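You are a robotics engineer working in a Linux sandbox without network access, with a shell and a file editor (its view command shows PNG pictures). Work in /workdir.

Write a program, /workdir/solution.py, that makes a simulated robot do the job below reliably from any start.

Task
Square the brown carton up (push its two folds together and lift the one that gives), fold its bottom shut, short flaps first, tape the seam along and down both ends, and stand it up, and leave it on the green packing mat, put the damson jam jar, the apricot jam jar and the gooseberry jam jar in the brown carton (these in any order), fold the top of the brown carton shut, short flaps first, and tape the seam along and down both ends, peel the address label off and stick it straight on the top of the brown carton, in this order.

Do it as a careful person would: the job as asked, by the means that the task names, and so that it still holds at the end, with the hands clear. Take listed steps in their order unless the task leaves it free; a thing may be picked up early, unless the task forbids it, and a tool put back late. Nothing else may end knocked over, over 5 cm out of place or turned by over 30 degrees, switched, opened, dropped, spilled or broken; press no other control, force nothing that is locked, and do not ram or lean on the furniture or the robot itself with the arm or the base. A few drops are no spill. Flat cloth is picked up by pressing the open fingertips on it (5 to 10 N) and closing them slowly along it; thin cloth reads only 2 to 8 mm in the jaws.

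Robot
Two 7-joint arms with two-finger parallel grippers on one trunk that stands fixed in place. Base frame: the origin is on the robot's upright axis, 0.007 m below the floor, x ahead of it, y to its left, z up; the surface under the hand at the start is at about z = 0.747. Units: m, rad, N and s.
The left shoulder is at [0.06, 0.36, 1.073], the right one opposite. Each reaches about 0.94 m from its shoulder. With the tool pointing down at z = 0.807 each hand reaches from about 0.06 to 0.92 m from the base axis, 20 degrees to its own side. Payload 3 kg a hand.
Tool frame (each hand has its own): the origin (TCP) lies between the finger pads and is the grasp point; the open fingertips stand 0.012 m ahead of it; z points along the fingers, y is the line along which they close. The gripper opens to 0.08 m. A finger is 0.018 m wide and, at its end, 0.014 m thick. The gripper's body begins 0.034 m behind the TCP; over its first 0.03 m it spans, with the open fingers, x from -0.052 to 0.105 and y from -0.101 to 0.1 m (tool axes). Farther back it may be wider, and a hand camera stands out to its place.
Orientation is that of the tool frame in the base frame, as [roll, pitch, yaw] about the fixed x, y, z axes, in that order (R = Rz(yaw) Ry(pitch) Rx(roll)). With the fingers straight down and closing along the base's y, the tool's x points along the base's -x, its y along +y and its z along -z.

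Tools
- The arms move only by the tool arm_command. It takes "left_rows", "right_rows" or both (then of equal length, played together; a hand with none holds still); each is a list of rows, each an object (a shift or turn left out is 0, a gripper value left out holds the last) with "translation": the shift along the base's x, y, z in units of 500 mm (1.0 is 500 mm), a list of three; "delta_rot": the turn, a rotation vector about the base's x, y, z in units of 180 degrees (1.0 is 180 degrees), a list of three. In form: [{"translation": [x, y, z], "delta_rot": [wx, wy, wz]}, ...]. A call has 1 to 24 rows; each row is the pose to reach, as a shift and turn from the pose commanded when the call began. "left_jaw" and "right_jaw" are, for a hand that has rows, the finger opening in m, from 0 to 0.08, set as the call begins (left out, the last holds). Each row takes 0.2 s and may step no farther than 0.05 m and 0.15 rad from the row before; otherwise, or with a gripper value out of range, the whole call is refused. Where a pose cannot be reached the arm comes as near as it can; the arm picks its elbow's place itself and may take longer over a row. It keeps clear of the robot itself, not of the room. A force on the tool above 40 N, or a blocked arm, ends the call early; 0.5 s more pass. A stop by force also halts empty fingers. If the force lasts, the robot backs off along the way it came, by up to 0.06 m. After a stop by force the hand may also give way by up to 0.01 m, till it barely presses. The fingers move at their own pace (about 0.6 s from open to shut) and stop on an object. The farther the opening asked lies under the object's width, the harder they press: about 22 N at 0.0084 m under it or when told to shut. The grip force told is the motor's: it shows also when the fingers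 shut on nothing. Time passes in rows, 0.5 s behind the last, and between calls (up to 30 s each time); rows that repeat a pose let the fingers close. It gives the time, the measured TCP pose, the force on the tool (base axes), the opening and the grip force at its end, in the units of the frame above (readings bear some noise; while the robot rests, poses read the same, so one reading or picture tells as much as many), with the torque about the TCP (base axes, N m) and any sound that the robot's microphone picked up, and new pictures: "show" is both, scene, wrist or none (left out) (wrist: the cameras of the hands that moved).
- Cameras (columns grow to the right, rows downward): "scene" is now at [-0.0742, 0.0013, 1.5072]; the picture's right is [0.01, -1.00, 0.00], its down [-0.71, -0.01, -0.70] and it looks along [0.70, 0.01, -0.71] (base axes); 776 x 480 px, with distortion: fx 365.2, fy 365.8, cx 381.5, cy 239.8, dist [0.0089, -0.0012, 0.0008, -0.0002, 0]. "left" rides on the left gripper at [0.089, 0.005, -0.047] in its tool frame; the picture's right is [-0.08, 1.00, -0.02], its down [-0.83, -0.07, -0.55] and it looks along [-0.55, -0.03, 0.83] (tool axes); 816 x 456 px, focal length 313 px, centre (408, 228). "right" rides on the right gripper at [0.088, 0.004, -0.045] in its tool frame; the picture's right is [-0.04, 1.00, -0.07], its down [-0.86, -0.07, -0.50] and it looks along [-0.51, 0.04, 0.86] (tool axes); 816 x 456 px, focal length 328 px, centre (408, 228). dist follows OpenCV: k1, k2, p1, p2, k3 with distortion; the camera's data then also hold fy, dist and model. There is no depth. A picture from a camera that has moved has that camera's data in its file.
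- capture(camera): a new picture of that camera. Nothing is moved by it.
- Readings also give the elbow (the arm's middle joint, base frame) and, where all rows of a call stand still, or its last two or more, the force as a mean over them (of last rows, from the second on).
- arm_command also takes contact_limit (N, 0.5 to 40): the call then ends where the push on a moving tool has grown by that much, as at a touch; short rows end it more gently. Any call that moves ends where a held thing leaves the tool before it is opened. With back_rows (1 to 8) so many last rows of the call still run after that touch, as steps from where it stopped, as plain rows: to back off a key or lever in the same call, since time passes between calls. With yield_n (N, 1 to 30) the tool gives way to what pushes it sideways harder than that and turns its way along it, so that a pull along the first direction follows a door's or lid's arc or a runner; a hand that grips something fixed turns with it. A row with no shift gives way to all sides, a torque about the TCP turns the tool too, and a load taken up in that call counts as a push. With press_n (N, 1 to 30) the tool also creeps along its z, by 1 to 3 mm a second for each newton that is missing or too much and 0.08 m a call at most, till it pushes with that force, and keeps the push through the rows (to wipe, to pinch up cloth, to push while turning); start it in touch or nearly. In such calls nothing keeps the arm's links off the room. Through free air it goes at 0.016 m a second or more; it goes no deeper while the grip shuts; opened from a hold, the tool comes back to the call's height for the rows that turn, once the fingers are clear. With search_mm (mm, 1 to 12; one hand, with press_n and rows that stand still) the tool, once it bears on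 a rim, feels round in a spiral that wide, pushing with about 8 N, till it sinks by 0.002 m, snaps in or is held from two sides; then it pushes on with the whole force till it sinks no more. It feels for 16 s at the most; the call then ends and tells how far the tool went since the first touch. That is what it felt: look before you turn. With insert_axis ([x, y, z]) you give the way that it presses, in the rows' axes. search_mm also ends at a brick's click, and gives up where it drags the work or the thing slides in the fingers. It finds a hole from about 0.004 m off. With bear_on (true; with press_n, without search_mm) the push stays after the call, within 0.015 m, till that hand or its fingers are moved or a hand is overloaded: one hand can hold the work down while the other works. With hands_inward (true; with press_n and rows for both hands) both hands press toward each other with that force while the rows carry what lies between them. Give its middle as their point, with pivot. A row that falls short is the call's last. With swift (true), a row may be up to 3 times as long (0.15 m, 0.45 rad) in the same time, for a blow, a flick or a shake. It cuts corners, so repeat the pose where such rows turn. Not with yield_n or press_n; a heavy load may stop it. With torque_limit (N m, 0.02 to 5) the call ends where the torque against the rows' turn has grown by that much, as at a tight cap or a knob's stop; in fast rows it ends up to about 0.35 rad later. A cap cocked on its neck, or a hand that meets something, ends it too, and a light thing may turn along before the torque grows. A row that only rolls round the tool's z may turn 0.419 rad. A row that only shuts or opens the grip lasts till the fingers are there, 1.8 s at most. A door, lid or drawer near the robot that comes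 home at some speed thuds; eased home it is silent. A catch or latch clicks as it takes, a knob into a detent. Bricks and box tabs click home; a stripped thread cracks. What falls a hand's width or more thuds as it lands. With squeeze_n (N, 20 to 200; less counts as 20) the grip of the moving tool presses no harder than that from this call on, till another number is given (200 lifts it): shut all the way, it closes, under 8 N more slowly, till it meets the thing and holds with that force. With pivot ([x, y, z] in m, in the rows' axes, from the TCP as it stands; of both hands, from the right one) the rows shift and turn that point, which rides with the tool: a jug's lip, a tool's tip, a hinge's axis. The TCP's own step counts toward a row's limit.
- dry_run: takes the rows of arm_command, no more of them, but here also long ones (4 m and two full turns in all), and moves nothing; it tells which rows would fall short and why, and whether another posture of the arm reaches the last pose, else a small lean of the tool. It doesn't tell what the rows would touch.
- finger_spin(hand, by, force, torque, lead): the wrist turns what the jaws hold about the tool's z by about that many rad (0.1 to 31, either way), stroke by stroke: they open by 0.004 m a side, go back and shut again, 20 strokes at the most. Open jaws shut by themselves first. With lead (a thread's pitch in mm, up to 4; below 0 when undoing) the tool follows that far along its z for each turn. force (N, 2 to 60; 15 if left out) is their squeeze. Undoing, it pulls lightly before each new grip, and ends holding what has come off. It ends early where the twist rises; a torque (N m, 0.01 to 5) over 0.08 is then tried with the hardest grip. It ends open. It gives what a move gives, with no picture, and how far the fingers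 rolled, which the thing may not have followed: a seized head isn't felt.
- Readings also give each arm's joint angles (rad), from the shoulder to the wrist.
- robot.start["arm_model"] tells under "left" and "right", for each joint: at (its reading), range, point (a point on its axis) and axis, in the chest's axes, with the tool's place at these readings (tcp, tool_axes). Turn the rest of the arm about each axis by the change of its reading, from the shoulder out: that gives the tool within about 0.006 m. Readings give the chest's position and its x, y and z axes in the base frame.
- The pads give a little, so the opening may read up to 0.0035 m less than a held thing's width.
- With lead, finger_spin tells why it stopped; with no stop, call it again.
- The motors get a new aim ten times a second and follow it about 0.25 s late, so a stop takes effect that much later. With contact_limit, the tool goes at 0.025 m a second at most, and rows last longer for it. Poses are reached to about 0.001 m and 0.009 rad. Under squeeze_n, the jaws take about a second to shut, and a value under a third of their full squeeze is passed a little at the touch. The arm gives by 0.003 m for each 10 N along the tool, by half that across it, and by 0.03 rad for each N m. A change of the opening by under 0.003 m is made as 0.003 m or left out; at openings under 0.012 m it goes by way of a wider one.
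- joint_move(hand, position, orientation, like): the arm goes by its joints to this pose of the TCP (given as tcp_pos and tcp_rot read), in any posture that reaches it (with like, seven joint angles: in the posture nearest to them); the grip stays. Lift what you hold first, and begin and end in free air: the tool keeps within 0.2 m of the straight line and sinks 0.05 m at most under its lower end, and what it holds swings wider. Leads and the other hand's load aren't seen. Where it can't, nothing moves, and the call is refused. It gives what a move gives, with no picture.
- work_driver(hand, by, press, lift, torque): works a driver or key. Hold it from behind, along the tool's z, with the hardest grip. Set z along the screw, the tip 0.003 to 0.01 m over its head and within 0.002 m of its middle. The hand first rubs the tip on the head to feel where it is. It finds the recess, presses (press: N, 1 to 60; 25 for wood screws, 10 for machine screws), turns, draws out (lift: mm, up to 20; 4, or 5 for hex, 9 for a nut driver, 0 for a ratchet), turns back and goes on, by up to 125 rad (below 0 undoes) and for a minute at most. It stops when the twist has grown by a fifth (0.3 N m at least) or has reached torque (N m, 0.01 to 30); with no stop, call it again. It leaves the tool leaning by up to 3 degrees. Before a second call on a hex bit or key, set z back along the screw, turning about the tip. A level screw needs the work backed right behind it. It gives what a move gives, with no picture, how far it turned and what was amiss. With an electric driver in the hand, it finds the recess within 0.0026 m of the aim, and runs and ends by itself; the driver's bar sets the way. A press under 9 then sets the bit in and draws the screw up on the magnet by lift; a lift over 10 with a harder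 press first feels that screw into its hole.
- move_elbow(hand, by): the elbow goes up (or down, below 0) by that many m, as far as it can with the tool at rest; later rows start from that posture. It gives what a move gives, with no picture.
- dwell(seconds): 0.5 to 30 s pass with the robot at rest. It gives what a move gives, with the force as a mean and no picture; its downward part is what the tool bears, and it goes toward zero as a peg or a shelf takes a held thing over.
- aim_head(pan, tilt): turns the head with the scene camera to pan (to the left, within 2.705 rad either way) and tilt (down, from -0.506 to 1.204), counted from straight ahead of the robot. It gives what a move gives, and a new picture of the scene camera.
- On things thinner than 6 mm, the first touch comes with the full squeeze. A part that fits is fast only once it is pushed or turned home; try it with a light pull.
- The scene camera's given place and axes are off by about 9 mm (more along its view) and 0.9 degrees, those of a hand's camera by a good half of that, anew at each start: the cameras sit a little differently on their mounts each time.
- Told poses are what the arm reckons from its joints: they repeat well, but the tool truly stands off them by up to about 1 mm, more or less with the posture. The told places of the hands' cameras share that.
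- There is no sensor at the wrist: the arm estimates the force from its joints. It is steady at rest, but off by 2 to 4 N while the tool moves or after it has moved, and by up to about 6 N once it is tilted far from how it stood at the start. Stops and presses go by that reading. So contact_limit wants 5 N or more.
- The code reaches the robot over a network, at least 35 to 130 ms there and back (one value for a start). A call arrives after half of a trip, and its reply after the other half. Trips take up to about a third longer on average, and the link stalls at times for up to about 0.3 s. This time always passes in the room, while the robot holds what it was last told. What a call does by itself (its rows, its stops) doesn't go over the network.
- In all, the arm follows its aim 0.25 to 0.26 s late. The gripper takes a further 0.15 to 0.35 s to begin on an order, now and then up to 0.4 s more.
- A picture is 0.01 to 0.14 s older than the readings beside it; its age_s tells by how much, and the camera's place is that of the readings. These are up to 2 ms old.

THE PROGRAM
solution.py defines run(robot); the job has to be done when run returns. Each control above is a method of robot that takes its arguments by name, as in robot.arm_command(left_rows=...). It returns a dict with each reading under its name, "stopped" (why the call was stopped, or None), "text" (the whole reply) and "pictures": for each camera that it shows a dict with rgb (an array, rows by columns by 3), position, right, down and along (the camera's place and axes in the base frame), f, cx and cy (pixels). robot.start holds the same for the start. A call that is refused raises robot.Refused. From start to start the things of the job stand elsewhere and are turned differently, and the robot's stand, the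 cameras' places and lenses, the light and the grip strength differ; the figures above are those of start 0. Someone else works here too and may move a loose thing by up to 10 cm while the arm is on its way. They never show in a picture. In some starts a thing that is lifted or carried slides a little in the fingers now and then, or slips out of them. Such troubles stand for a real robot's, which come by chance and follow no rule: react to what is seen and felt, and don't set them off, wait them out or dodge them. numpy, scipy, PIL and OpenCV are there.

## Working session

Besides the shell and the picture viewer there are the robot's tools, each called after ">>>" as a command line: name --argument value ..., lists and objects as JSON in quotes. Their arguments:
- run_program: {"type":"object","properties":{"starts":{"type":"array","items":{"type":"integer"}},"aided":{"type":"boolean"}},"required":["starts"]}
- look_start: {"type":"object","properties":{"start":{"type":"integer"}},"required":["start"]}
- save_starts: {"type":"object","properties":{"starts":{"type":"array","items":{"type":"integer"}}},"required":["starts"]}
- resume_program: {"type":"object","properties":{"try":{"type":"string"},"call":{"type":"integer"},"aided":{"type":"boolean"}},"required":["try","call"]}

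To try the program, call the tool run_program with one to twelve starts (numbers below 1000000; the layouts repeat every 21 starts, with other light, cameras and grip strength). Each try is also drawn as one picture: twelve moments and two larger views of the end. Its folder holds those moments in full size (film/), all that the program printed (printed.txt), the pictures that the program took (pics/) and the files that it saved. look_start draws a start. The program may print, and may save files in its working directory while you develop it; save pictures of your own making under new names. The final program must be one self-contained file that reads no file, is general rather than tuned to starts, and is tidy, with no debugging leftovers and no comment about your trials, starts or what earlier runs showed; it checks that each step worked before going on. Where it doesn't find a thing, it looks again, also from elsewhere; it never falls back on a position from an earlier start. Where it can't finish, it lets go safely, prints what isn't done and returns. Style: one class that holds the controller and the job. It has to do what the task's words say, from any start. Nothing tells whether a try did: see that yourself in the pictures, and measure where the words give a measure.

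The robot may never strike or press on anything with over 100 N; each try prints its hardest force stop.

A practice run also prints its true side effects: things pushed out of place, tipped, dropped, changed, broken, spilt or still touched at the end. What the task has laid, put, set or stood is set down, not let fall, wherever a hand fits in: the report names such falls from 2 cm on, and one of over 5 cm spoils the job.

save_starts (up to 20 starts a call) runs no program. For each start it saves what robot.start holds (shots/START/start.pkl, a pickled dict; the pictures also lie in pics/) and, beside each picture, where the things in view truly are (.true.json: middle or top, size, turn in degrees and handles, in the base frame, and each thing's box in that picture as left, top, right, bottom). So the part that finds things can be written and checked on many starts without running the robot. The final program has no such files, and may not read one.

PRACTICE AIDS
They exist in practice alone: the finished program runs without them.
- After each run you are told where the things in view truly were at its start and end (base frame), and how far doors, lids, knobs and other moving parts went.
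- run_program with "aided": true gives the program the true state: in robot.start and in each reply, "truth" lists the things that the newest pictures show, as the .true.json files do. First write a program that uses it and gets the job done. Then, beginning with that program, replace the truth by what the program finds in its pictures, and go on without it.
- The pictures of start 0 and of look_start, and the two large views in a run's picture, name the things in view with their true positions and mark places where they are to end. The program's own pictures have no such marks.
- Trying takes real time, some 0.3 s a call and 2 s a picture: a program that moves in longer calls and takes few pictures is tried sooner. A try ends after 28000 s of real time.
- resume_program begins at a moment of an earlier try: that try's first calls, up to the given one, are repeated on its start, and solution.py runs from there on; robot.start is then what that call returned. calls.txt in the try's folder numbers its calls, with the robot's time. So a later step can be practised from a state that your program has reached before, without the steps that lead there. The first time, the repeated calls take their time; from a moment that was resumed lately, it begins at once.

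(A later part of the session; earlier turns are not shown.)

```bash
cd /workdir && cat src/c_see.py
```

```text
    # ------------------------------------------------------------------ seeing

    def look(self, *cameras):
        self.wait(0.5)
        return [self.develop(name, self.robot.capture(camera=name)['pictures'][name]) for name in cameras]

    def develop(self, camera, picture):
        axes = np.column_stack([picture[name] for name in ('right', 'down', 'along')])
        shot = SimpleNamespace(camera=camera, rgb=cv2.GaussianBlur(np.asarray(picture['rgb'], np.float32), (0, 0), 0.8),
                               place=vec(*picture['position']), axes=Rotation.from_matrix(axes).as_matrix(),
                               focal=vec(picture['f'], picture.get('fy', picture['f'])), dist=picture.get('dist'),
                               centre=vec(picture['cx'], picture['cy']) - 0.5)
        self.sort_colours(shot)
        return shot

    def sort_colours(self, shot):
        """Notes the hue and the kind of colour of each pixel."""
        shot.hue = -np.diff(np.log(shot.rgb + 4)) - np.float32(self.cast[shot.camera])
        shot.kind = np.int8(np.argmin([((shot.hue - np.float32(hue)) ** 2).sum(-1) for hue in HUES.values()], axis=0))
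        light = shot.rgb.max(-1) / np.median(shot.rgb.max(-1))
        for name, least in (('white', 0.8), ('table', 0.55)):
            shot.kind[(shot.kind == KINDS.index(name)) & (light < least)] = KINDS.index('black')
        shot.kind[[0, -1]] = shot.kind[:, [0, -1]] = KINDS.index('unseen')

    def balance(self, shots):
        """Learns each camera's colour cast from the flat carton."""
        points = self.panels(self.box).mean(1)
        for camera in self.cast:
            hues = [self.sample(shot, shot.hue, points) for shot in shots if shot.camera == camera]
            self.cast[camera] += np.nan_to_num(np.nanmedian(hues, (0, 1)) - HUES['card'])
        for shot in shots:
            self.sort_colours(shot)

    def project(self, shot, points, trim=None):
        """Where points of the base frame lie in a picture. The trim corrects the camera's told mounting."""
        trim = self.trim[shot.camera] if trim is None else trim
        local = (points - shot.place - shot.axes @ trim[:3]) @ (shot.axes @ cv2.Rodrigues(trim[3:])[0])
        flat = np.clip(local[..., :2] / np.maximum(local[..., 2:], 1e-3), -8, 8)
        if shot.dist is not None:
            k1, k2, p1, p2, k3 = shot.dist
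            r2 = np.minimum((flat ** 2).sum(-1, keepdims=True), 3)
            skew = vec(p2, p1)
            flat = flat * (1 + r2 * (k1 + r2 * (k2 + r2 * k3)) + 2 * (flat @ skew)[..., None]) + r2 * skew
        return flat * shot.focal + shot.centre

    def sample(self, shot, image, points):
        """What an image of this shot holds at points of the base frame; nan outside of it."""
        return pick(image, self.project(shot, points))

    @staticmethod
    def shows(shot, pixels, kinds):
        """Whether these pixels have one of these kinds of colour."""
        rows, columns = shot.kind.shape
        u, v = np.moveaxis((pixels + 0.5).astype(int), -1, 0)
        return np.array([name in kinds for name in KINDS])[shot.kind[v.clip(0, rows - 1), u.clip(0, columns - 1)]]

    def share(self, shots, points, kinds):
        """The share of the points that the pictures show in these kinds of colour."""
        hits, seen = 0, 0.1
        for shot in shots:
            pixels = self.project(shot, points)
            hits = hits + self.shows(shot, pixels, kinds).mean(-1)
            seen = seen + self.shows(shot, pixels, but()).mean(-1)
        return hits / np.maximum(seen, len(shots) / 3)

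    def search(self, shots, marks, places, yaws=(0,)):
        """The place and yaw at which all marks (points, kinds of colour) agree best with the pictures."""
        scores = np.array([np.prod([self.share(shots, places[:, None] + points @ turn(Z, yaw).T, kinds)
                                    for points, kinds in marks], axis=0) for yaw in yaws])
        i, j = np.unravel_index(scores.argmax(), scores.shape)
        return {'place': places[j].copy(), 'yaw': yaws[i], 'score': scores[i, j]}

    def edges(self, shot, solids, kinds, reach, trim=None):
        """Pairs points on the joint outline of convex solids with colour edges up to reach pixels away."""
        pixels = self.project(shot, np.vstack(solids), trim)
        covered = np.zeros(shot.kind.shape, np.uint8)
        samples, first = [], 0
        for solid in solids:
            hull = first + cv2.convexHull(np.float32(pixels[first:first + len(solid)]), returnPoints=False).ravel()
            first += len(solid)
            cv2.fillConvexPoly(covered, np.int32(pixels[hull] * 16), 1, shift=4)
            for a, b in zip(hull, np.roll(hull, -1)):
                count = min(int(np.linalg.norm(pixels[b] - pixels[a]) / 5 + 0.7), 80)
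                samples += [(a, b, (k + 0.5) / count) for k in range(count)]
        a, b, share = np.reshape(samples, (-1, 3)).T
        a, b = a.astype(int), b.astype(int)
        blend = np.eye(first)[a] * (1 - share[:, None]) + np.eye(first)[b] * share[:, None]
        spots = self.project(shot, blend @ np.vstack(solids), trim)
        normals = (pixels[b] - pixels[a]) @ np.array([[0, -1], [1, 0]])
        normals /= np.linalg.norm(normals, axis=1, keepdims=True)
        beyond = spots + 2.5 * normals
        keep = ~self.shows(shot, beyond, ['unseen'])
        keep[keep] = covered[tuple((beyond[keep] + 0.5).astype(int).T[::-1])] == 0
        blend, spots, normals = blend[keep], spots[keep], normals[keep]
        if not keep.any():
            return blend, spots, normals, 0
        reach = round(reach * max(1, 0.3 / np.linalg.norm(np.vstack(solids).mean(0) - shot.place)))
        steps = np.arange(-reach - 1.5, reach + 1.6, 0.5)
        lines = np.float32(spots[:, None] + steps[:, None] * normals[:, None])
        profile = cv2.remap(shot.rgb, lines[..., 0], lines[..., 1], cv2.INTER_CUBIC) @ vec(*TINTS[kinds[0]])
        fall = profile[:, :-4] - profile[:, 4:]
        lines, across = lines[:, 3:-3], 3 * normals[:, None]
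        before, here, after = fall[:, :-2], fall[:, 1:-1], fall[:, 2:]
        crest = (here > before) & (here >= after) & (here > 4)
        crest &= self.shows(shot, lines - across, kinds) & ~self.shows(shot, lines + across, [*kinds, 'unseen'])
        found = np.flatnonzero(crest.any(1))
        best = found, (here * crest / (1 + (steps[3:-3] / reach) ** 2))[found].argmax(1)
        shift = 0.25 * (after - before)[best] / (2 * here - before - after)[best]
        return blend[found], lines[best] + shift[:, None] * normals[found], normals[found], len(spots)

    def fit(self, shots, shape, guess, slack, reaches=(20, 12, 6, 4, 3, 3)):
        """Adjusts the entries of a guess that slack names till the shape's outlines lie on the pictures' edges.

        The shape maps such a state to (solids, kinds of colour) pairs. The result's 'match' is the share of the
        outline that lies on an edge.
        """
        spread = np.concatenate([np.ravel(value) for value in slack.values()])
        ends = np.cumsum([np.size(value) for value in slack.values()])
        free = np.eye(len(spread))[spread > 0]

        def state(x):
            changes = np.split(x @ free * spread, ends[:-1])
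            return {**guess, **{name: guess[name] + change.reshape(np.shape(guess[name]))
                                for name, change in zip(slack, changes)}}

        def misses(x):
            now = state(x)
            corners = [np.vstack(solids) for solids, _ in shape(now)]
            return np.concatenate([((self.project(shot, blend @ corners[part], now.get(shot.camera)) - spots)
                                    * normals).sum(1) for shot, part, blend, spots, normals, _ in pairs])

        x = np.zeros(len(free))
        for reach in reaches:
            at = state(x)
            pairs = [(shot, part, *self.edges(shot, solids, kinds, reach, at.get(shot.camera)))
                     for part, (solids, kinds) in enumerate(shape(at)) for shot in shots]
            miss = misses(x)
            slope = np.column_stack([(misses(x + 1e-3 * e) - miss) / 1e-3 for e in np.eye(len(x))])
            step = np.zeros(len(x))
            for scale in np.geomspace(reach, reach / 6, 6):
                weight = 1 / (1 + ((miss + slope @ step) / scale) ** 2) / 4
                step = -np.linalg.solve(slope.T * weight @ slope + np.eye(len(x)), slope.T * weight @ miss + x)
            x = x + step
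        return {**state(x), 'match': (abs(misses(x)) < 1.2).sum() / max(sum(pair[-1] for pair in pairs), 1)}

    def panels(self, box):
        """The corners of the carton's four walls and eight flaps."""
        slant = vec(-np.cos(box['angle']), np.sin(box['angle']), 0)
        solids = []
        for wall, (along, span, other, rim) in enumerate([(X, LENGTH, -WIDTH * slant, LONG_RIM),
                                                          (slant, WIDTH, LENGTH * X, SHORT_RIM),
                                                          (-X, LENGTH, WIDTH * slant, LONG_RIM),
                                                          (-slant, WIDTH, -LENGTH * X, SHORT_RIM)]):
            out = np.cross(along, Z)
            middle = (other + BOARD * out) / 2
            slab = grid((-0.5, 0.5), (-0.5, 0.5), (0, 1))
            solids.append(middle - rim * Z + slab @ np.array([(span + 0.0024) * along, BOARD * out, 2 * rim * Z]))
            for end, fold in zip((-Z, Z), box['flaps'][:, wall]):
                cos, sin = np.cos(fold), np.sin(fold)
                solids.append(middle + rim * end + slab @ np.array(
                    [(span - 0.005) * along, BOARD * (cos * out + sin * end), FLAP * (cos * end - sin * out)]))
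        solids = np.array(solids)
        if box['stance'] == 'lying':
            solids += WIDTH / 2 * slant + BOARD * Y
        return posed(box, solids @ STANCES[box['stance']][0].T)

    def carton_shape(self, box):
        return [(self.panels(box), ('card', 'orange'))]

    def gun_shape(self, gun):
        web = np.array([(x, y, z) for x, y in ((0.047, 0.028), (0.115, -0.054)) for z in (0.005, 0.053)])
        solids = ring(0.0537, (0.0055, 0.054), 28), grid((-0.188, -0.06), (-0.037, -0.017), (0.0146, 0.0437)), web
        return [([posed(gun, solid) for solid in solids], ('orange', 'red', 'card'))]

    def sheet_shape(self, size, kind):
        return lambda sheet: [([posed(sheet, grid((-0.5, 0.5), (-0.5, 0.5), [0]) * size)], (kind,))]

    def table_top(self, step, height=0.0, near=None, span=0.13):
        """Places over the table: all that are within reach, or those around a given one."""
        if near is None:
            return grid(np.arange(0.45, 1.0, step), np.arange(-0.85, 0.65, step), [self.table + height])
        offsets = np.arange(-span, span + step / 2, step)
        return grid(near[0] + offsets, near[1] + offsets, [self.table + height])

    def locate(self, shots, marks, height, step, yaws=(0,), near=None):
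        """A coarse search for marks, and a finer one around its result."""
        found = self.search(shots, marks, self.table_top(step, height, near), yaws)
        yaws = found['yaw'] + np.ptp(yaws) / len(yaws) * np.linspace(-0.8, 0.8, min(len(yaws), 5))
        return self.search(shots, marks, self.table_top(step / 3, height, found['place'], step), yaws)

    def calibrate(self, doubt):
        """Corrects the cameras' mountings till all survey pictures agree on the flat carton's outline."""
        shots, box = self.overview
        mounting = vec(0.003, 0.003, 0.009, 0.006, 0.006, 0.006)
        guess = {**box, **self.trim, 'place': vec(*box['place'][:2], self.table)}
        slack = dict(place=vec(0.02, 0.02, doubt), yaw=0.1, scene=2 * mounting, left=mounting, right=mounting)
        box = self.fit(shots, self.carton_shape, guess, slack, (24, 16, 10, 6, 4, 3, 3))
        trim = {camera: box.pop(camera) for camera in self.trim}
        if box['match'] < 0.45:
            return None
        self.overview, self.trim, self.table = (shots, box), trim, box['place'][2]
        return box

    def find_flat_carton(self, shots):
        marks = [(patch(0.21, 0.31), ['card']), (border(0.27, 0.375), but('card'))]
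        found = self.locate(shots[:5], marks, 0.005, 0.03, np.arange(-90, 90, 12) * DEG)
        for yaw in (found['yaw'], wrap(found['yaw'] + np.pi)):
            self.overview = shots, dict(place=found['place'] + WIDTH / 2 * heading(yaw + np.pi / 2), yaw=yaw,
                                      angle=2 * DEG, flaps=np.zeros((2, 4)), stance='lying')
            box = self.calibrate(0.01)
            if box is None:
                return None
            # The slot between the upper layer's flaps tells the carton's bottom from its top.
            if self.shade(shots, box, -0.04) > self.shade(shots, box, -0.1):
                return box
        return None

    def shade(self, shots, box, offset):
        """How much darker than the card beside it a line across the flat carton's flaps is."""
        points = posed(box, grid((-0.1, -0.085, -0.07, 0.07, 0.085, 0.1), offset + vec(-0.01, 0, 0.01), [0.01]))
        return np.nansum([(self.sample(shot, shot.rgb, points)[:, 0].reshape(-1, 3) @ vec(1, -2, 1)).clip(-40, 40)
                          for shot in shots])

    def card_map(self, shot):
        """How much each fourth pixel speaks for the carton; brown counts in full only in front of the table."""
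        kind = shot.kind[::4, ::4]
        v, u = np.indices(kind.shape).reshape(2, -1)
        rays = np.column_stack([(4 * np.column_stack([u, v]) - shot.centre) / shot.focal, 1 + 0 * u]) @ shot.axes.T
        ground = shot.place + rays * (self.table - shot.place[2]) / np.minimum(rays[:, 2:], -0.01)
        on_table = clearance(ground, self.mat, ((-0.2, 0.15), (-0.35, 0.35))).reshape(kind.shape) < 0
        worth = vec(*[{'card': 1, 'orange': 1, 'mat': -2, 'table': -2}.get(name, -0.2) for name in KINDS])[kind]
        return np.minimum(worth, 0.1 + on_table) * (4 * np.linalg.norm(self.mat['place'] - shot.place) / shot.focal[0]) ** 2

    def cover(self, shots, maps, box):
        solids, total = self.panels(box), 0
        for shot, worth in zip(shots, maps):
            mask = np.zeros(worth.shape, np.uint8)
            for corners in self.project(shot, solids):
                cv2.fillConvexPoly(mask, cv2.convexHull(np.int32(corners * 4)), 1, shift=4)
            total += worth[mask > 0].sum()
        return 3000 * total

    def rims(self, shots, end, box):
        """How well the pictures bear out the visible rims of the flaps at one end of the carton."""
        corners = self.panels(box).reshape(12, 2, 2, 2, 3).mean(2)
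        origins = corners[:, 0, 0]
        sides = corners[:, (1, 0), (0, 1)] - origins[:, None]
        normals = np.cross(sides[:, 0], sides[:, 1])[:, None]
        to_panel = np.linalg.inv(np.hstack([sides, normals / np.linalg.norm(normals, axis=2, keepdims=True)]))
        stretches = np.linspace([(0, 0.3), (1, 0.3), (0.05, 1), (0.35, 1), (0.65, 1)],
                                [(0, 0.95), (1, 0.95), (0.35, 1), (0.65, 1), (0.95, 1)], 8, axis=1).reshape(-1, 2)
        points = (origins[:, None] + stretches @ sides)[1 + end::3].reshape(-1, 3)
        local, total = (points - origins[:, None]) @ to_panel, 0
        for shot in shots:
            eye = (shot.place - origins[:, None]) @ to_panel
            crossing = local + (eye - local) * (local[..., 2:] / (local - eye + 1e-9)[..., 2:])
            hidden = ((local[..., 2] * np.sign(eye[..., 2]) < -0.003) & (abs(crossing[..., :2] - 0.5) < 0.52).all(2)).any(0)
            pixels = self.project(shot, points).reshape(-1, 8, 2)
            across = (pixels[:, -1] - pixels[:, 0]) @ np.array([[0, -1], [1, 0]])
            length = np.linalg.norm(across, axis=1) + 1e-9
            width = np.linspace(-1, 1, 7) * max(2, 0.004 * shot.focal[0] / np.linalg.norm(box['place'] - shot.place))
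            strips = pixels[:, :, None] + width[:, None] * (across / length[:, None])[:, None, None]
            contrast = np.ptp(np.log(pick(shot.rgb, strips).mean(1) + 20), axis=1).max(1)
            weight = (1 - hidden.reshape(-1, 8).mean(1)) * np.minimum(length / 20, np.tile((0.3, 0.3, 1, 1, 1), 4))
            total += np.nansum(weight * (np.tanh(contrast / 0.25) - 0.5))
        return total

    @staticmethod
    def tune(box, dials, merit):
        """Tries the notches of each dial (entry, notch, count to either side) in turn, and keeps the best."""
        for name, notch, count in dials:
            trials = {k: {**box, name: box[name] + k * notch} for k in range(-count, count + 1)}
            sound = [k for k, trial in trials.items() if trial['angle'] > 0 and abs(trial['flaps']).max() < 1.9]
            box = trials[max([0, *sound], key=lambda k: merit(trials[k]) - min(0.1 * abs(k), 0.5))]
        return box

    def find_carton(self, shots, box, loose=None):
        """Finds the carton from a guess: by the area that it covers, then by its edges.

        Loose names what else may be far from the guess: the 'angle' between its walls, or the flaps of BOTTOM or TOP.
        """
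        cover = partial(self.cover, shots, [self.card_map(shot) for shot in shots])
        dials = [('place', 0.02 * X), ('place', 0.02 * Y), ('yaw', 0.12)] + [('angle', 0.3)] * (loose == 'angle')
        box = self.tune(box, [(name, size * notch, 5) for size in (1, 1, 0.4, 0.2) for name, notch in dials], cover)
        slack = dict(place=vec(0.01, 0.01, 0), yaw=0.1, angle=min(0.1, box['angle'] / 4), flaps=np.full((2, 4), 0.02))
        if loose in (BOTTOM, TOP):
            box = self.fit(shots, self.carton_shape, box, slack, (12, 8, 5))
            dials = [('flaps', 0.07 * one, 50) for one in np.eye(8).reshape(2, 4, 2, 4)[loose]]
            box = self.tune(box, 2 * dials, partial(self.rims, shots, loose))
        box = self.fit(shots, self.carton_shape, box, slack, (12, 8, 5, 4, 3, 3))
        return {**box, 'score': cover(box) * box['match']}

    def find_mat(self, shots):
        marks = [(border(0.27, 0.35), ['mat']), (border(0.27, 0.35), ['mat', 'card']),
                 (border(0.33, 0.41), but('mat'))]
        found = self.locate(shots[:5], marks, 0, 0.024, np.arange(-40, 41, 8) * DEG)
        mat = self.fit(shots, self.sheet_shape(MAT, 'mat'), found, dict(place=vec(0.01, 0.01, 0), yaw=0.1), (12, 6, 3))
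        return mat if mat['match'] > 0.15 else None

    def find_gun(self, shots):
        handle = grid(np.linspace(-0.175, -0.075, 5), [-0.027], [0.04])
        marks = [(ring(0.02, [0.054], 4), ['red']), (ring(0.045, [0.05], 6), ['orange']), (handle, ['red']),
                 (grid((-0.17, -0.12), (-0.08, 0.03), [0.02]), but('red'))]
        found = self.locate(shots[:5], marks, 0, 0.021, np.arange(-180, 180, 10) * DEG)
        gun = self.fit(shots, self.gun_shape, found, dict(place=vec(0.01, 0.01, 0), yaw=0.1), (10, 6, 4, 3, 3))
        return gun if gun['match'] > 0.3 else None

    def find_jar(self, shots, kind, near=None, floor=0.0):
        """The middle of the top of the lid of this colour."""
        def lid(jar):
            return [([jar['place'] + ring(0.0215, (0, -jar['skirt']))], (kind,))]

        marks = [(np.vstack([ring(0.016, [0], 8), 0 * Z]), [kind]), (ring(0.036, [0], 12), but(kind, 'red'))]
        found = self.locate(shots, marks, floor + JAR, 0.01, near=near)
        slack = dict(place=vec(0.01, 0.01, 0.002), skirt=0.01)
        jar = self.fit(shots, lid, {**found, 'skirt': 0.013}, slack, (8, 5, 3, 3, 2))
        return jar if jar['match'] > 0.25 and found['score'] > 0.2 else None

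    def find_label(self, shots):
        rim = grid((-0.01, 0.03, 0.06, 0.09), (-0.045, 0.045), [0])
        marks = [(patch(0.07, 0.044, 3), ['white']), (np.vstack([rim, 0.06 * X, 0.09 * X]), ['black']),
                 (border(0.2, 0.2) + 0.04 * X, but('black'))]
        found = self.locate(shots, marks, FEEDER, 0.021, np.arange(-90, 91, 15) * DEG)
        slack = dict(place=vec(0.01, 0.01, 0.001), yaw=0.1)
        label = self.fit(shots, self.sheet_shape(LABEL, 'white'), found, slack, (10, 6, 4, 3, 3))
        return label if label['match'] > 0.3 else None
```

```bash
cd /workdir && sed -n 1,330p src/d_job.py
```

```text
    # ------------------------------------------------------------------ keeping track

    def tour(self, aside=0.0):
        """Pictures of the whole table, with the hands' cameras turned every way."""
        def pose(hand, x, y, z, bearing, tilt):
            return vec(x - aside, SIDE[hand] * (y + aside), z + aside), leaning(heading(SIDE[hand] * bearing * DEG), tilt)

        for hand in SIDE:
            self.swing(hand, pose(hand, 0.5, 0.42, 1.1, 180, 10))
        shots = self.look('scene', *SIDE)
        for view in ((0.56, 0.19, 1.03, 165, 0), (0.68, 0.24, 1.03, 30, -15), (0.64, 0.24, 1.08, 90, 15)):
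            self.move_both(pose, view, jaw=0.08)
            shots += self.look(*SIDE)
        return shots

    def seek(self, name, find, shots=None):
        """Finds a thing in the given pictures, or else in new ones from elsewhere."""
        found = find(shots) if shots else None
        for aside in (0.0, 0.04, 0.08):
            found = found or find(self.tour(aside))
        if not found:
            raise RuntimeError(f'the {name} is not to be found')
        return found

    def home_in(self, hand, name, find, thing, hover):
        """Hovers over a thing and follows it till it is seen where the hand expects it."""
        for _ in range(5):
            hover(thing)
            seen = find(self.look(hand, 'scene'))
            if seen and np.linalg.norm(seen['place'] - thing['place']) < 0.012:
                return seen
            self.shift(hand, 0.06 * Z)
            if not seen:
                self.let_go()
            thing = seen or self.seek(name, find)
        raise RuntimeError(f'the {name} cannot be pinned down')

    def expect(self, stance, place, yaw):
        """The carton as it would be in another stance and place."""
        return {**self.box, 'stance': stance, 'yaw': yaw, 'place': vec(*place[:2], self.table + STANCES[stance][1])}

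    def inspect(self, loose=None, others=()):
        """Looks at the carton from three sides; others are the stances that it may have instead of the expected."""
        for aside in (0.0, 0.05, 0.1):
            self.stand_by(aside=aside)
            self.move_both(self.aim.get, (), jaw=0.08)
            self.shots = self.look('scene', *SIDE)
            box = self.find_carton(self.shots, self.box, loose)
            if box['match'] < 0.55:
                guesses = [self.expect(stance, box['place'], self.box['yaw'] + quarter * np.pi / 2)
                           for stance in {self.box['stance'], *others} for quarter in (0, -1, 1)]
                box = max([box] + [self.find_carton(self.shots, guess, loose) for guess in guesses],
                          key=lambda found: found['score'])
            if box['match'] > 0.35:
                self.box = box
                return
        raise RuntimeError('the carton is not to be made out')

    def check_unmoved(self, *hands):
        """Breaks off if the table shows where the carton was."""
        walls = self.panels(self.box)[::3]
        points = (0.75 * walls + 0.25 * walls.mean(1, keepdims=True)).reshape(-1, 3)
        if self.share(self.look('scene', *hands), 0.9 * points + 0.1 * points.mean(0), ['table', 'mat']) > 0.05:
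            raise InterruptedError('the carton has moved')

    def attempt(self, action, *arguments):
        try:
            action(*arguments)
            return True
        except InterruptedError:
            self.let_go()
            return False

    def achieve(self, action, done, tries=3, **expected):
        """Repeats an action on the carton, with a look after each time, till it has worked."""
        for _ in range(tries):
            if done():
                return True
            self.attempt(action)
            self.inspect(**expected)
        return done()

    @staticmethod
    def require(fact, failure):
        if not fact:
            raise RuntimeError(failure)

    def is_at(self, goal, distance, angle):
        return (np.linalg.norm((self.box['place'] - goal['place'])[:2]) < distance
                and abs(wrap(self.box['yaw'] - goal['yaw'])) < angle * DEG)

    def ahead_and_left(self):
        return turn(Z, self.box['yaw']).T[:2]

    # ------------------------------------------------------------------ making room

    def survey(self):
        """Finds everything, and chooses where to square the carton (bay), work on it (bench) and keep the jars."""
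        self.box = self.seek('carton', self.find_flat_carton)
        shots = self.overview[0]
        self.balance(shots)
        self.mat = self.seek('mat', self.find_mat, shots)
        self.gun = self.seek('tape gun', self.find_gun, shots)
        self.label = self.seek('label', self.find_label, shots)
        for kind, name in LIDS.items():
            self.jars[kind] = self.seek(name + ' jar', partial(self.find_jar, kind=kind), shots)
        self.plan(shots)

    def plan(self, shots):
        feeder = posed(self.label, np.vstack([border(0.12, 0.12) + 0.04 * X, border(*LABEL[:2])]))
        roll = np.vstack(self.gun_shape(self.gun)[0][0][::2])
        handle = posed(self.gun, grid(np.linspace(-0.188, -0.06, 6), (-0.037, -0.017), [0]))
        hands, cameras = ((-0.118, 0.118), (-0.28, 0.16)), ((-0.035, 0.035), (-0.37, 0.23))
        x, y, _ = self.mat['place']

        def merit(bay):
            room = min(clearance(np.vstack([feeder, roll]), bay, hands, cameras).min(),
                       clearance(handle, bay, hands).min(), 0.02)
            return (room + 0.1 * min(clearance(handle, bay, cameras).min(), 0.01) - 0.03 * abs(bay['yaw'])
                    - abs(bay['place'] - 0.67 * X) @ (0.06, 0.03, 0))

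        places = grid(np.arange(max(0.6, x - 0.13), x + 0.01, 0.01), y + np.arange(-0.1, 0.13, 0.01), [self.table])
        self.bay = max(({'place': place, 'yaw': yaw} for place in places for yaw in np.arange(-12, 13, 4) * DEG), key=merit)
        easiest = vec(0.66, min(-0.06, 0.66 - x, feeder[:, 1].min() - 0.215), self.table)
        on_mat = np.clip((easiest - self.mat['place']) @ turn(Z, self.mat['yaw']), (-0.043, -0.1, 0), (0.043, 0.1, 0))
        self.bench = {'place': posed(self.mat, on_mat), 'yaw': 0.0}

        spots = posed(self.mat, grid(np.arange(-0.15, 0.1, 0.01), np.arange(-0.62, -0.35, 0.01), [0]))
        bare = self.share(shots, (spots[:, None] + ring(0.05, [0], 8))[:, :, None], ['table']).min(1)
        room = np.min([clearance(spots, self.gun, ((-0.19, 0.125), (-0.075, 0.055)), ((-0.135, -0.04), (-0.13, 0.075))),
                       clearance(spots, self.bay, hands, cameras), 0.8 - np.hypot(*(spots - SHOULDER).T[:2]),
                       *[np.hypot(*(spots - jar['place']).T[:2]) - 0.03 for jar in self.jars.values()]], axis=0)
        for kind in LIDS:
            self.spots[kind] = spots[np.argmax(np.minimum(room, 0.05) + 0.1 * np.minimum(bare, 0.25)
                                               - spots @ (0.01, 0.02, 0))]
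            room[np.linalg.norm(spots - self.spots[kind], axis=1) < 0.078] = -1

    def lift_jar(self, kind, height):
        """Takes a jar by its lid with the right hand; returns the tool's axes."""
        def grip_pose(jar, above):
            reach = (jar['place'] - SHOULDER) * (1, 1, 0)
            lack = np.linalg.norm(reach) - 0.75
            axes = leaning(unit(reach), -280 * lack) if lack > 0.02 else leaning(-unit(reach), 0)
            return vec(*jar['place'][:2], self.table + height) - above * axes[:, 2], axes

        def hover(jar):
            self.swing('right', grip_pose(jar, 0.16))
            self.move('right', grip_pose(jar, 0.05), jaw=0.062)

        find = partial(self.find_jar, kind=kind)
        jar = self.jars[kind] = self.home_in('right', LIDS[kind] + ' jar', find, self.jars[kind], hover)
        self.move('right', moved(grip_pose(jar, 0), 0.025 * Z), grip_pose(jar, 0), step=0.012)
        self.grasp('right', 0.034, 0.056)
        self.shift('right', 0.03 * Z, step=0.006)
        self.move('right', grip_pose(jar, 0.1), step=0.02)
        return self.aim['right'][1]

    def park_jar(self, kind):
        height, spot = JAR - 0.004, self.spots[kind]
        axes = self.lift_jar(kind, height)
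        down = vec(*spot[:2], self.table + height), axes
        self.move('right', moved(down, 0.085 * Z), moved(down, 0.012 * Z), step=0.025)
        self.jars[kind] = {'place': spot + JAR * Z}
        self.move('right', down, step=0.004)
        self.grip('right', 0.062)
        self.shift('right', 0.13 * Z)

    def make_room(self):
        self.survey()
        for kind in sorted(LIDS, key=lambda lid: np.linalg.norm(self.jars[lid]['place'] - SHOULDER)):
            self.require(any(self.attempt(self.park_jar, kind) for _ in range(4)), 'a jar is in the way')
        self.inspect()
        self.achieve(self.drag, lambda: self.is_at(self.bay, 0.008, 4), tries=6)
        self.require(self.is_at(self.bay, 0.02, 12), 'the flat carton will not slide')

    def drag(self):
        """Slides the flat carton toward the bay under the fingertips; circling helps it to follow a wide turn."""
        hand = 'left' if max(posed(thing, -0.06 * Y)[1] for thing in (self.box, self.bay)) > 0.03 else 'right'
        twist = np.clip(wrap(self.bay['yaw'] - self.box['yaw']), -1.6, 1.6)
        bearing = (wrap(self.box['yaw'] + twist / 2 - SIDE[hand] * 0.6, np.pi) + SIDE[hand] * (np.pi / 2 + 0.6)
                   - twist / 2)

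        def pose(thing, share, height):
            return posed(thing, vec(0, -0.06, height)), leaning(heading(bearing + share * twist), 0)

        self.swing(hand, pose(self.box, 0, 0.16))
        self.move(hand, pose(self.box, 0, 0.1), jaw=0.08)
        self.check_unmoved(hand)
        self.move(hand, pose(self.box, 0, 0.029), step=0.015)
        self.touch(hand, 0.02)
        height = self.aim[hand][0][2] - self.table
        circles = int(abs(twist) / (35 * DEG) + 0.8)
        way = [pose(self.bay, 0 if circles else 1.2, height)]
        way += [moved(pose(self.bay, 1.15 * k, height), 0.02 * (X - heading(2 * np.pi * circles * k)))
                for k in np.linspace(0, 1, 12 * circles + 1)[1:]]
        self.move(hand, *way, step=0.014)
        self.box = self.expect('lying', self.bay['place'], self.box['yaw'] + 0.9 * twist)
        self.shift(hand, 0.2 * Z)

    # ------------------------------------------------------------------ erecting the carton

    def fold_pose(self, hand, across, height, tilt):
        """The fingertips' inner edge beside the lying carton."""
        left = self.ahead_and_left()[1]
        point = vec(*self.box['place'][:2], self.felt.get(hand, self.table) + height) + across * left
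        return tip(point, leaning(SIDE[hand] * left, tilt), -0.009)

    def push_square(self):
        """Pushes the two folds together, lifts the right one and bends it past square, for it springs back."""
        start = max(self.box['angle'] / DEG, 2) if self.box['angle'] > 5 * DEG else 2

        def pose(hand, angle, gap=0.0, above=0.0):
            eased = min(1, angle / 34)
            slide = np.diff(np.interp((start, angle), (25, 70), (0, -0.04)))[0]
            if hand == 'left':
                across = 0.0927 + 0.006 * eased + np.interp(angle, (68, 84, 92), (0, 0.012, 0.026))
                return self.fold_pose(hand, across + slide + gap, 0.0025 + 0.005 * eased + above, 7.5 + 10.5 * eased)
            across = -0.092 - 0.007 * eased - WIDTH * np.cos(angle * DEG)
            height = 0.0045 + WIDTH * np.sin(angle * DEG) - 0.005 * eased + np.interp(angle, (100, 135), (0, 0.002))
            return self.fold_pose(hand, across + slide - gap, height + above, 4)

        self.move_both(pose, (start, 0.018, 0.11), jaw=0.05)
        self.check_unmoved(*SIDE)
        self.move_both(pose, (start, 0.018, 0.005), step=0.02)
        if not self.felt and start == 2:
            self.feel_table()
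        self.move_both(pose, (start, 0.014), (start,), step=0.004)
        self.move_both(pose, *[(angle,) for angle in np.linspace(start, max(start, 92), 46)])
        left = self.ahead_and_left()[1]
        self.shift('left', 0.01 * left, 0.02 * left + 0.1 * Z, 0.17 * left + 0.2 * Z)
        self.move('right', *[pose('right', angle) for angle in range(94, 135, 2)])
        self.wait(8)
        self.move('right', *[pose('right', angle, 0, 0.002) for angle in range(130, 99, -5)], pose('right', 96, 0, 0.012),
                  pose('right', 92, 0, 0.08))
        self.box = {**self.box, 'angle': np.pi / 2, 'place': self.box['place'] - 0.04 * (start < 45) * left}

    def feel_table(self):
        """Touches the table beside both folds, and tunes the cameras to the height found."""
        felt = {}
        for hand, across in (('right', -0.255), ('left', 0.115)):
            self.move(hand, self.fold_pose(hand, across, 0.007, 0))
            felt[hand] = self.table + 0.007 - self.touch(hand, 0.02)
        self.felt, self.table = felt, np.mean(list(felt.values()))
        self.calibrate(0.0004)
        self.box = self.expect('lying', self.box['place'], self.box['yaw'])

    def square_up(self):
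        self.achieve(self.push_square, lambda: self.box['angle'] > 80 * DEG, tries=4, loose='angle')
        self.require(self.box['angle'] > 70 * DEG, 'the carton will not open')

    def tip_up(self, stance, yaw):
        """Takes the lying carton by its upper near flap and tips it up over its far edge onto the bench."""
        ahead, left = self.ahead_and_left()
        corners = (self.panels(self.box) - vec(0, 0, self.table)) @ turn(Z, self.box['yaw'])
        depth = STANCES[stance][1]
        middle = corners[::3].mean((0, 1))
        height = corners[::3].mean(1)[:, 2].max()
        length = depth + 0.056 + (SHORT_RIM if self.box['stance'] == 'on end' else LONG_RIM)
        edge = ahead * (middle[0] + depth) + left * middle[1] + self.table * Z
        x, y, _ = self.bench['place']
        goal = vec(min(x, 0.66 - 0.3 * y * (stance == 'upright')), y, self.table)
        reach = edge - length * ahead - SHOULDER
        skew = np.clip(np.arctan2(reach[1], reach[0]) - 30 * DEG - wrap(self.box['yaw']), -0.3, 0.15)

        def pose(share, back=0.0):
            tilt = turn(Z, wrap(self.box['yaw']) * (1 - share)) @ turn(Y, share * np.pi / 2)
            pivot = edge + share * (goal - height / 2 * X - edge)
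            return pivot + tilt @ vec(-length - back, 0, height), tilt @ frame(heading(skew), -Y)

        self.swing('right', moved(pose(0, 0.03), (0.33 - height) * Z))
        self.move('right', pose(0, 0.045), jaw=0.04, step=0.03)
        self.check_unmoved('right')
        self.move('right', pose(0), step=0.015)
        self.grasp('right', 0.0015, 0.008)
        self.move('right', *[pose(share) for share in np.linspace(0.125, 1, 8)], step=0.015, swivel=0.07)
        self.box = self.expect(stance, goal, yaw)
        self.grip('right', 0.04)
        self.shift('right', 0.04 * Z, vec(-0.06, -0.04, 0.09), step=0.02)

    def slide_to(self, goal, wall):
        """Slides and turns the standing carton by the upright flap of the wall in that direction of its own frame."""
        start = dict(self.box)
        rim = 0.056 + (SHORT_RIM if wall[0] else LONG_RIM)

        def pose(share):
            yaw = start['yaw'] + share * wrap(goal['yaw'] - start['yaw'])
            place = start['place'] + share * (goal['place'] - start['place']) * (1, 1, 0)
            side = turn(Z, yaw) @ np.cross(wall, Z)
            return posed({'place': place, 'yaw': yaw}, wall * (END, FLANK, 0) + rim * Z), leaning(side, 15)

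        self.move('right', moved(pose(0), 0.045 * Z), jaw=0.05)
        self.check_unmoved('right')
        self.move('right', pose(0), step=0.015)
        self.grasp('right', 0.0015, 0.008)
        self.move('right', *[pose(share) for share in np.linspace(0.125, 1, 8)], step=0.015, swivel=0.1)
        self.box = self.expect(start['stance'], goal['place'], goal['yaw'])
        self.grip('right', 0.04)
        self.shift('right', 0.04 * Z, vec(-0.04, -0.04, 0.08), step=0.02)

    def crease_bottom_short_flaps(self):
        """Bends both short flaps deep into the inverted carton, so that they spring back to level."""
        def pose(hand, outward, height, tilt=30):
            out = SIDE[hand] * self.ahead_and_left()[0]
            axes = leaning(out, tilt, self.ahead_and_left()[1])
            return tip(self.box['place'] + out * (END + outward) + Z * (SHORT_RIM + height), axes, y=-SIDE[hand] * 0.04)

        for hand in SIDE:
            self.swing(hand, pose(hand, 0.03, 0.15))
        self.move_both(pose, (0.03, 0.1), jaw=0.08)
        self.check_unmoved(*SIDE)
        self.move_both(pose, (0.03, 0.055))
        way = [(-0.035, 0.02), (-0.03, 0), (-0.028, -0.018), (-0.024, -0.026), (-0.019, -0.03, 25)]
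        self.move_both(pose, (-0.02, 0.045), *way, (-0.016, -0.031, 22.5), step=0.008)
        self.wait(10)
        self.box['flaps'][BOTTOM, SHORT] = np.pi / 2
        self.move_both(pose, *way[::-1], (-0.035, 0.04), (0, 0.14), step=0.012)

    def flap_pose(self, hand, angle, radius, tilt, above=0.0, face=1):
        """Both fingertips on the outer (face 1) or inner face of the long flap on that hand's side."""
        out = SIDE[hand] * self.ahead_and_left()[1]
        point = self.on_flap(out, FLANK, LONG_RIM + above, angle, radius, face)
        return tip(point, leaning(out, tilt), -0.0085 * face)

    def end_flap_pose(self, hand, angle, radius, above=0.0, *, face, tilt, aside, finger):
        """One fingertip on a short flap: the near one for the left hand, the far one for the right."""
        ahead, out = SIDE[hand] * self.ahead_and_left()
        axes = leaning(out, tilt)
        point = self.on_flap(-ahead, END, SHORT_RIM + above, angle, radius, face) + aside * out
        return tip(point, axes, 0.0085, -finger * np.sign(axes[:, 1] @ ahead))
```

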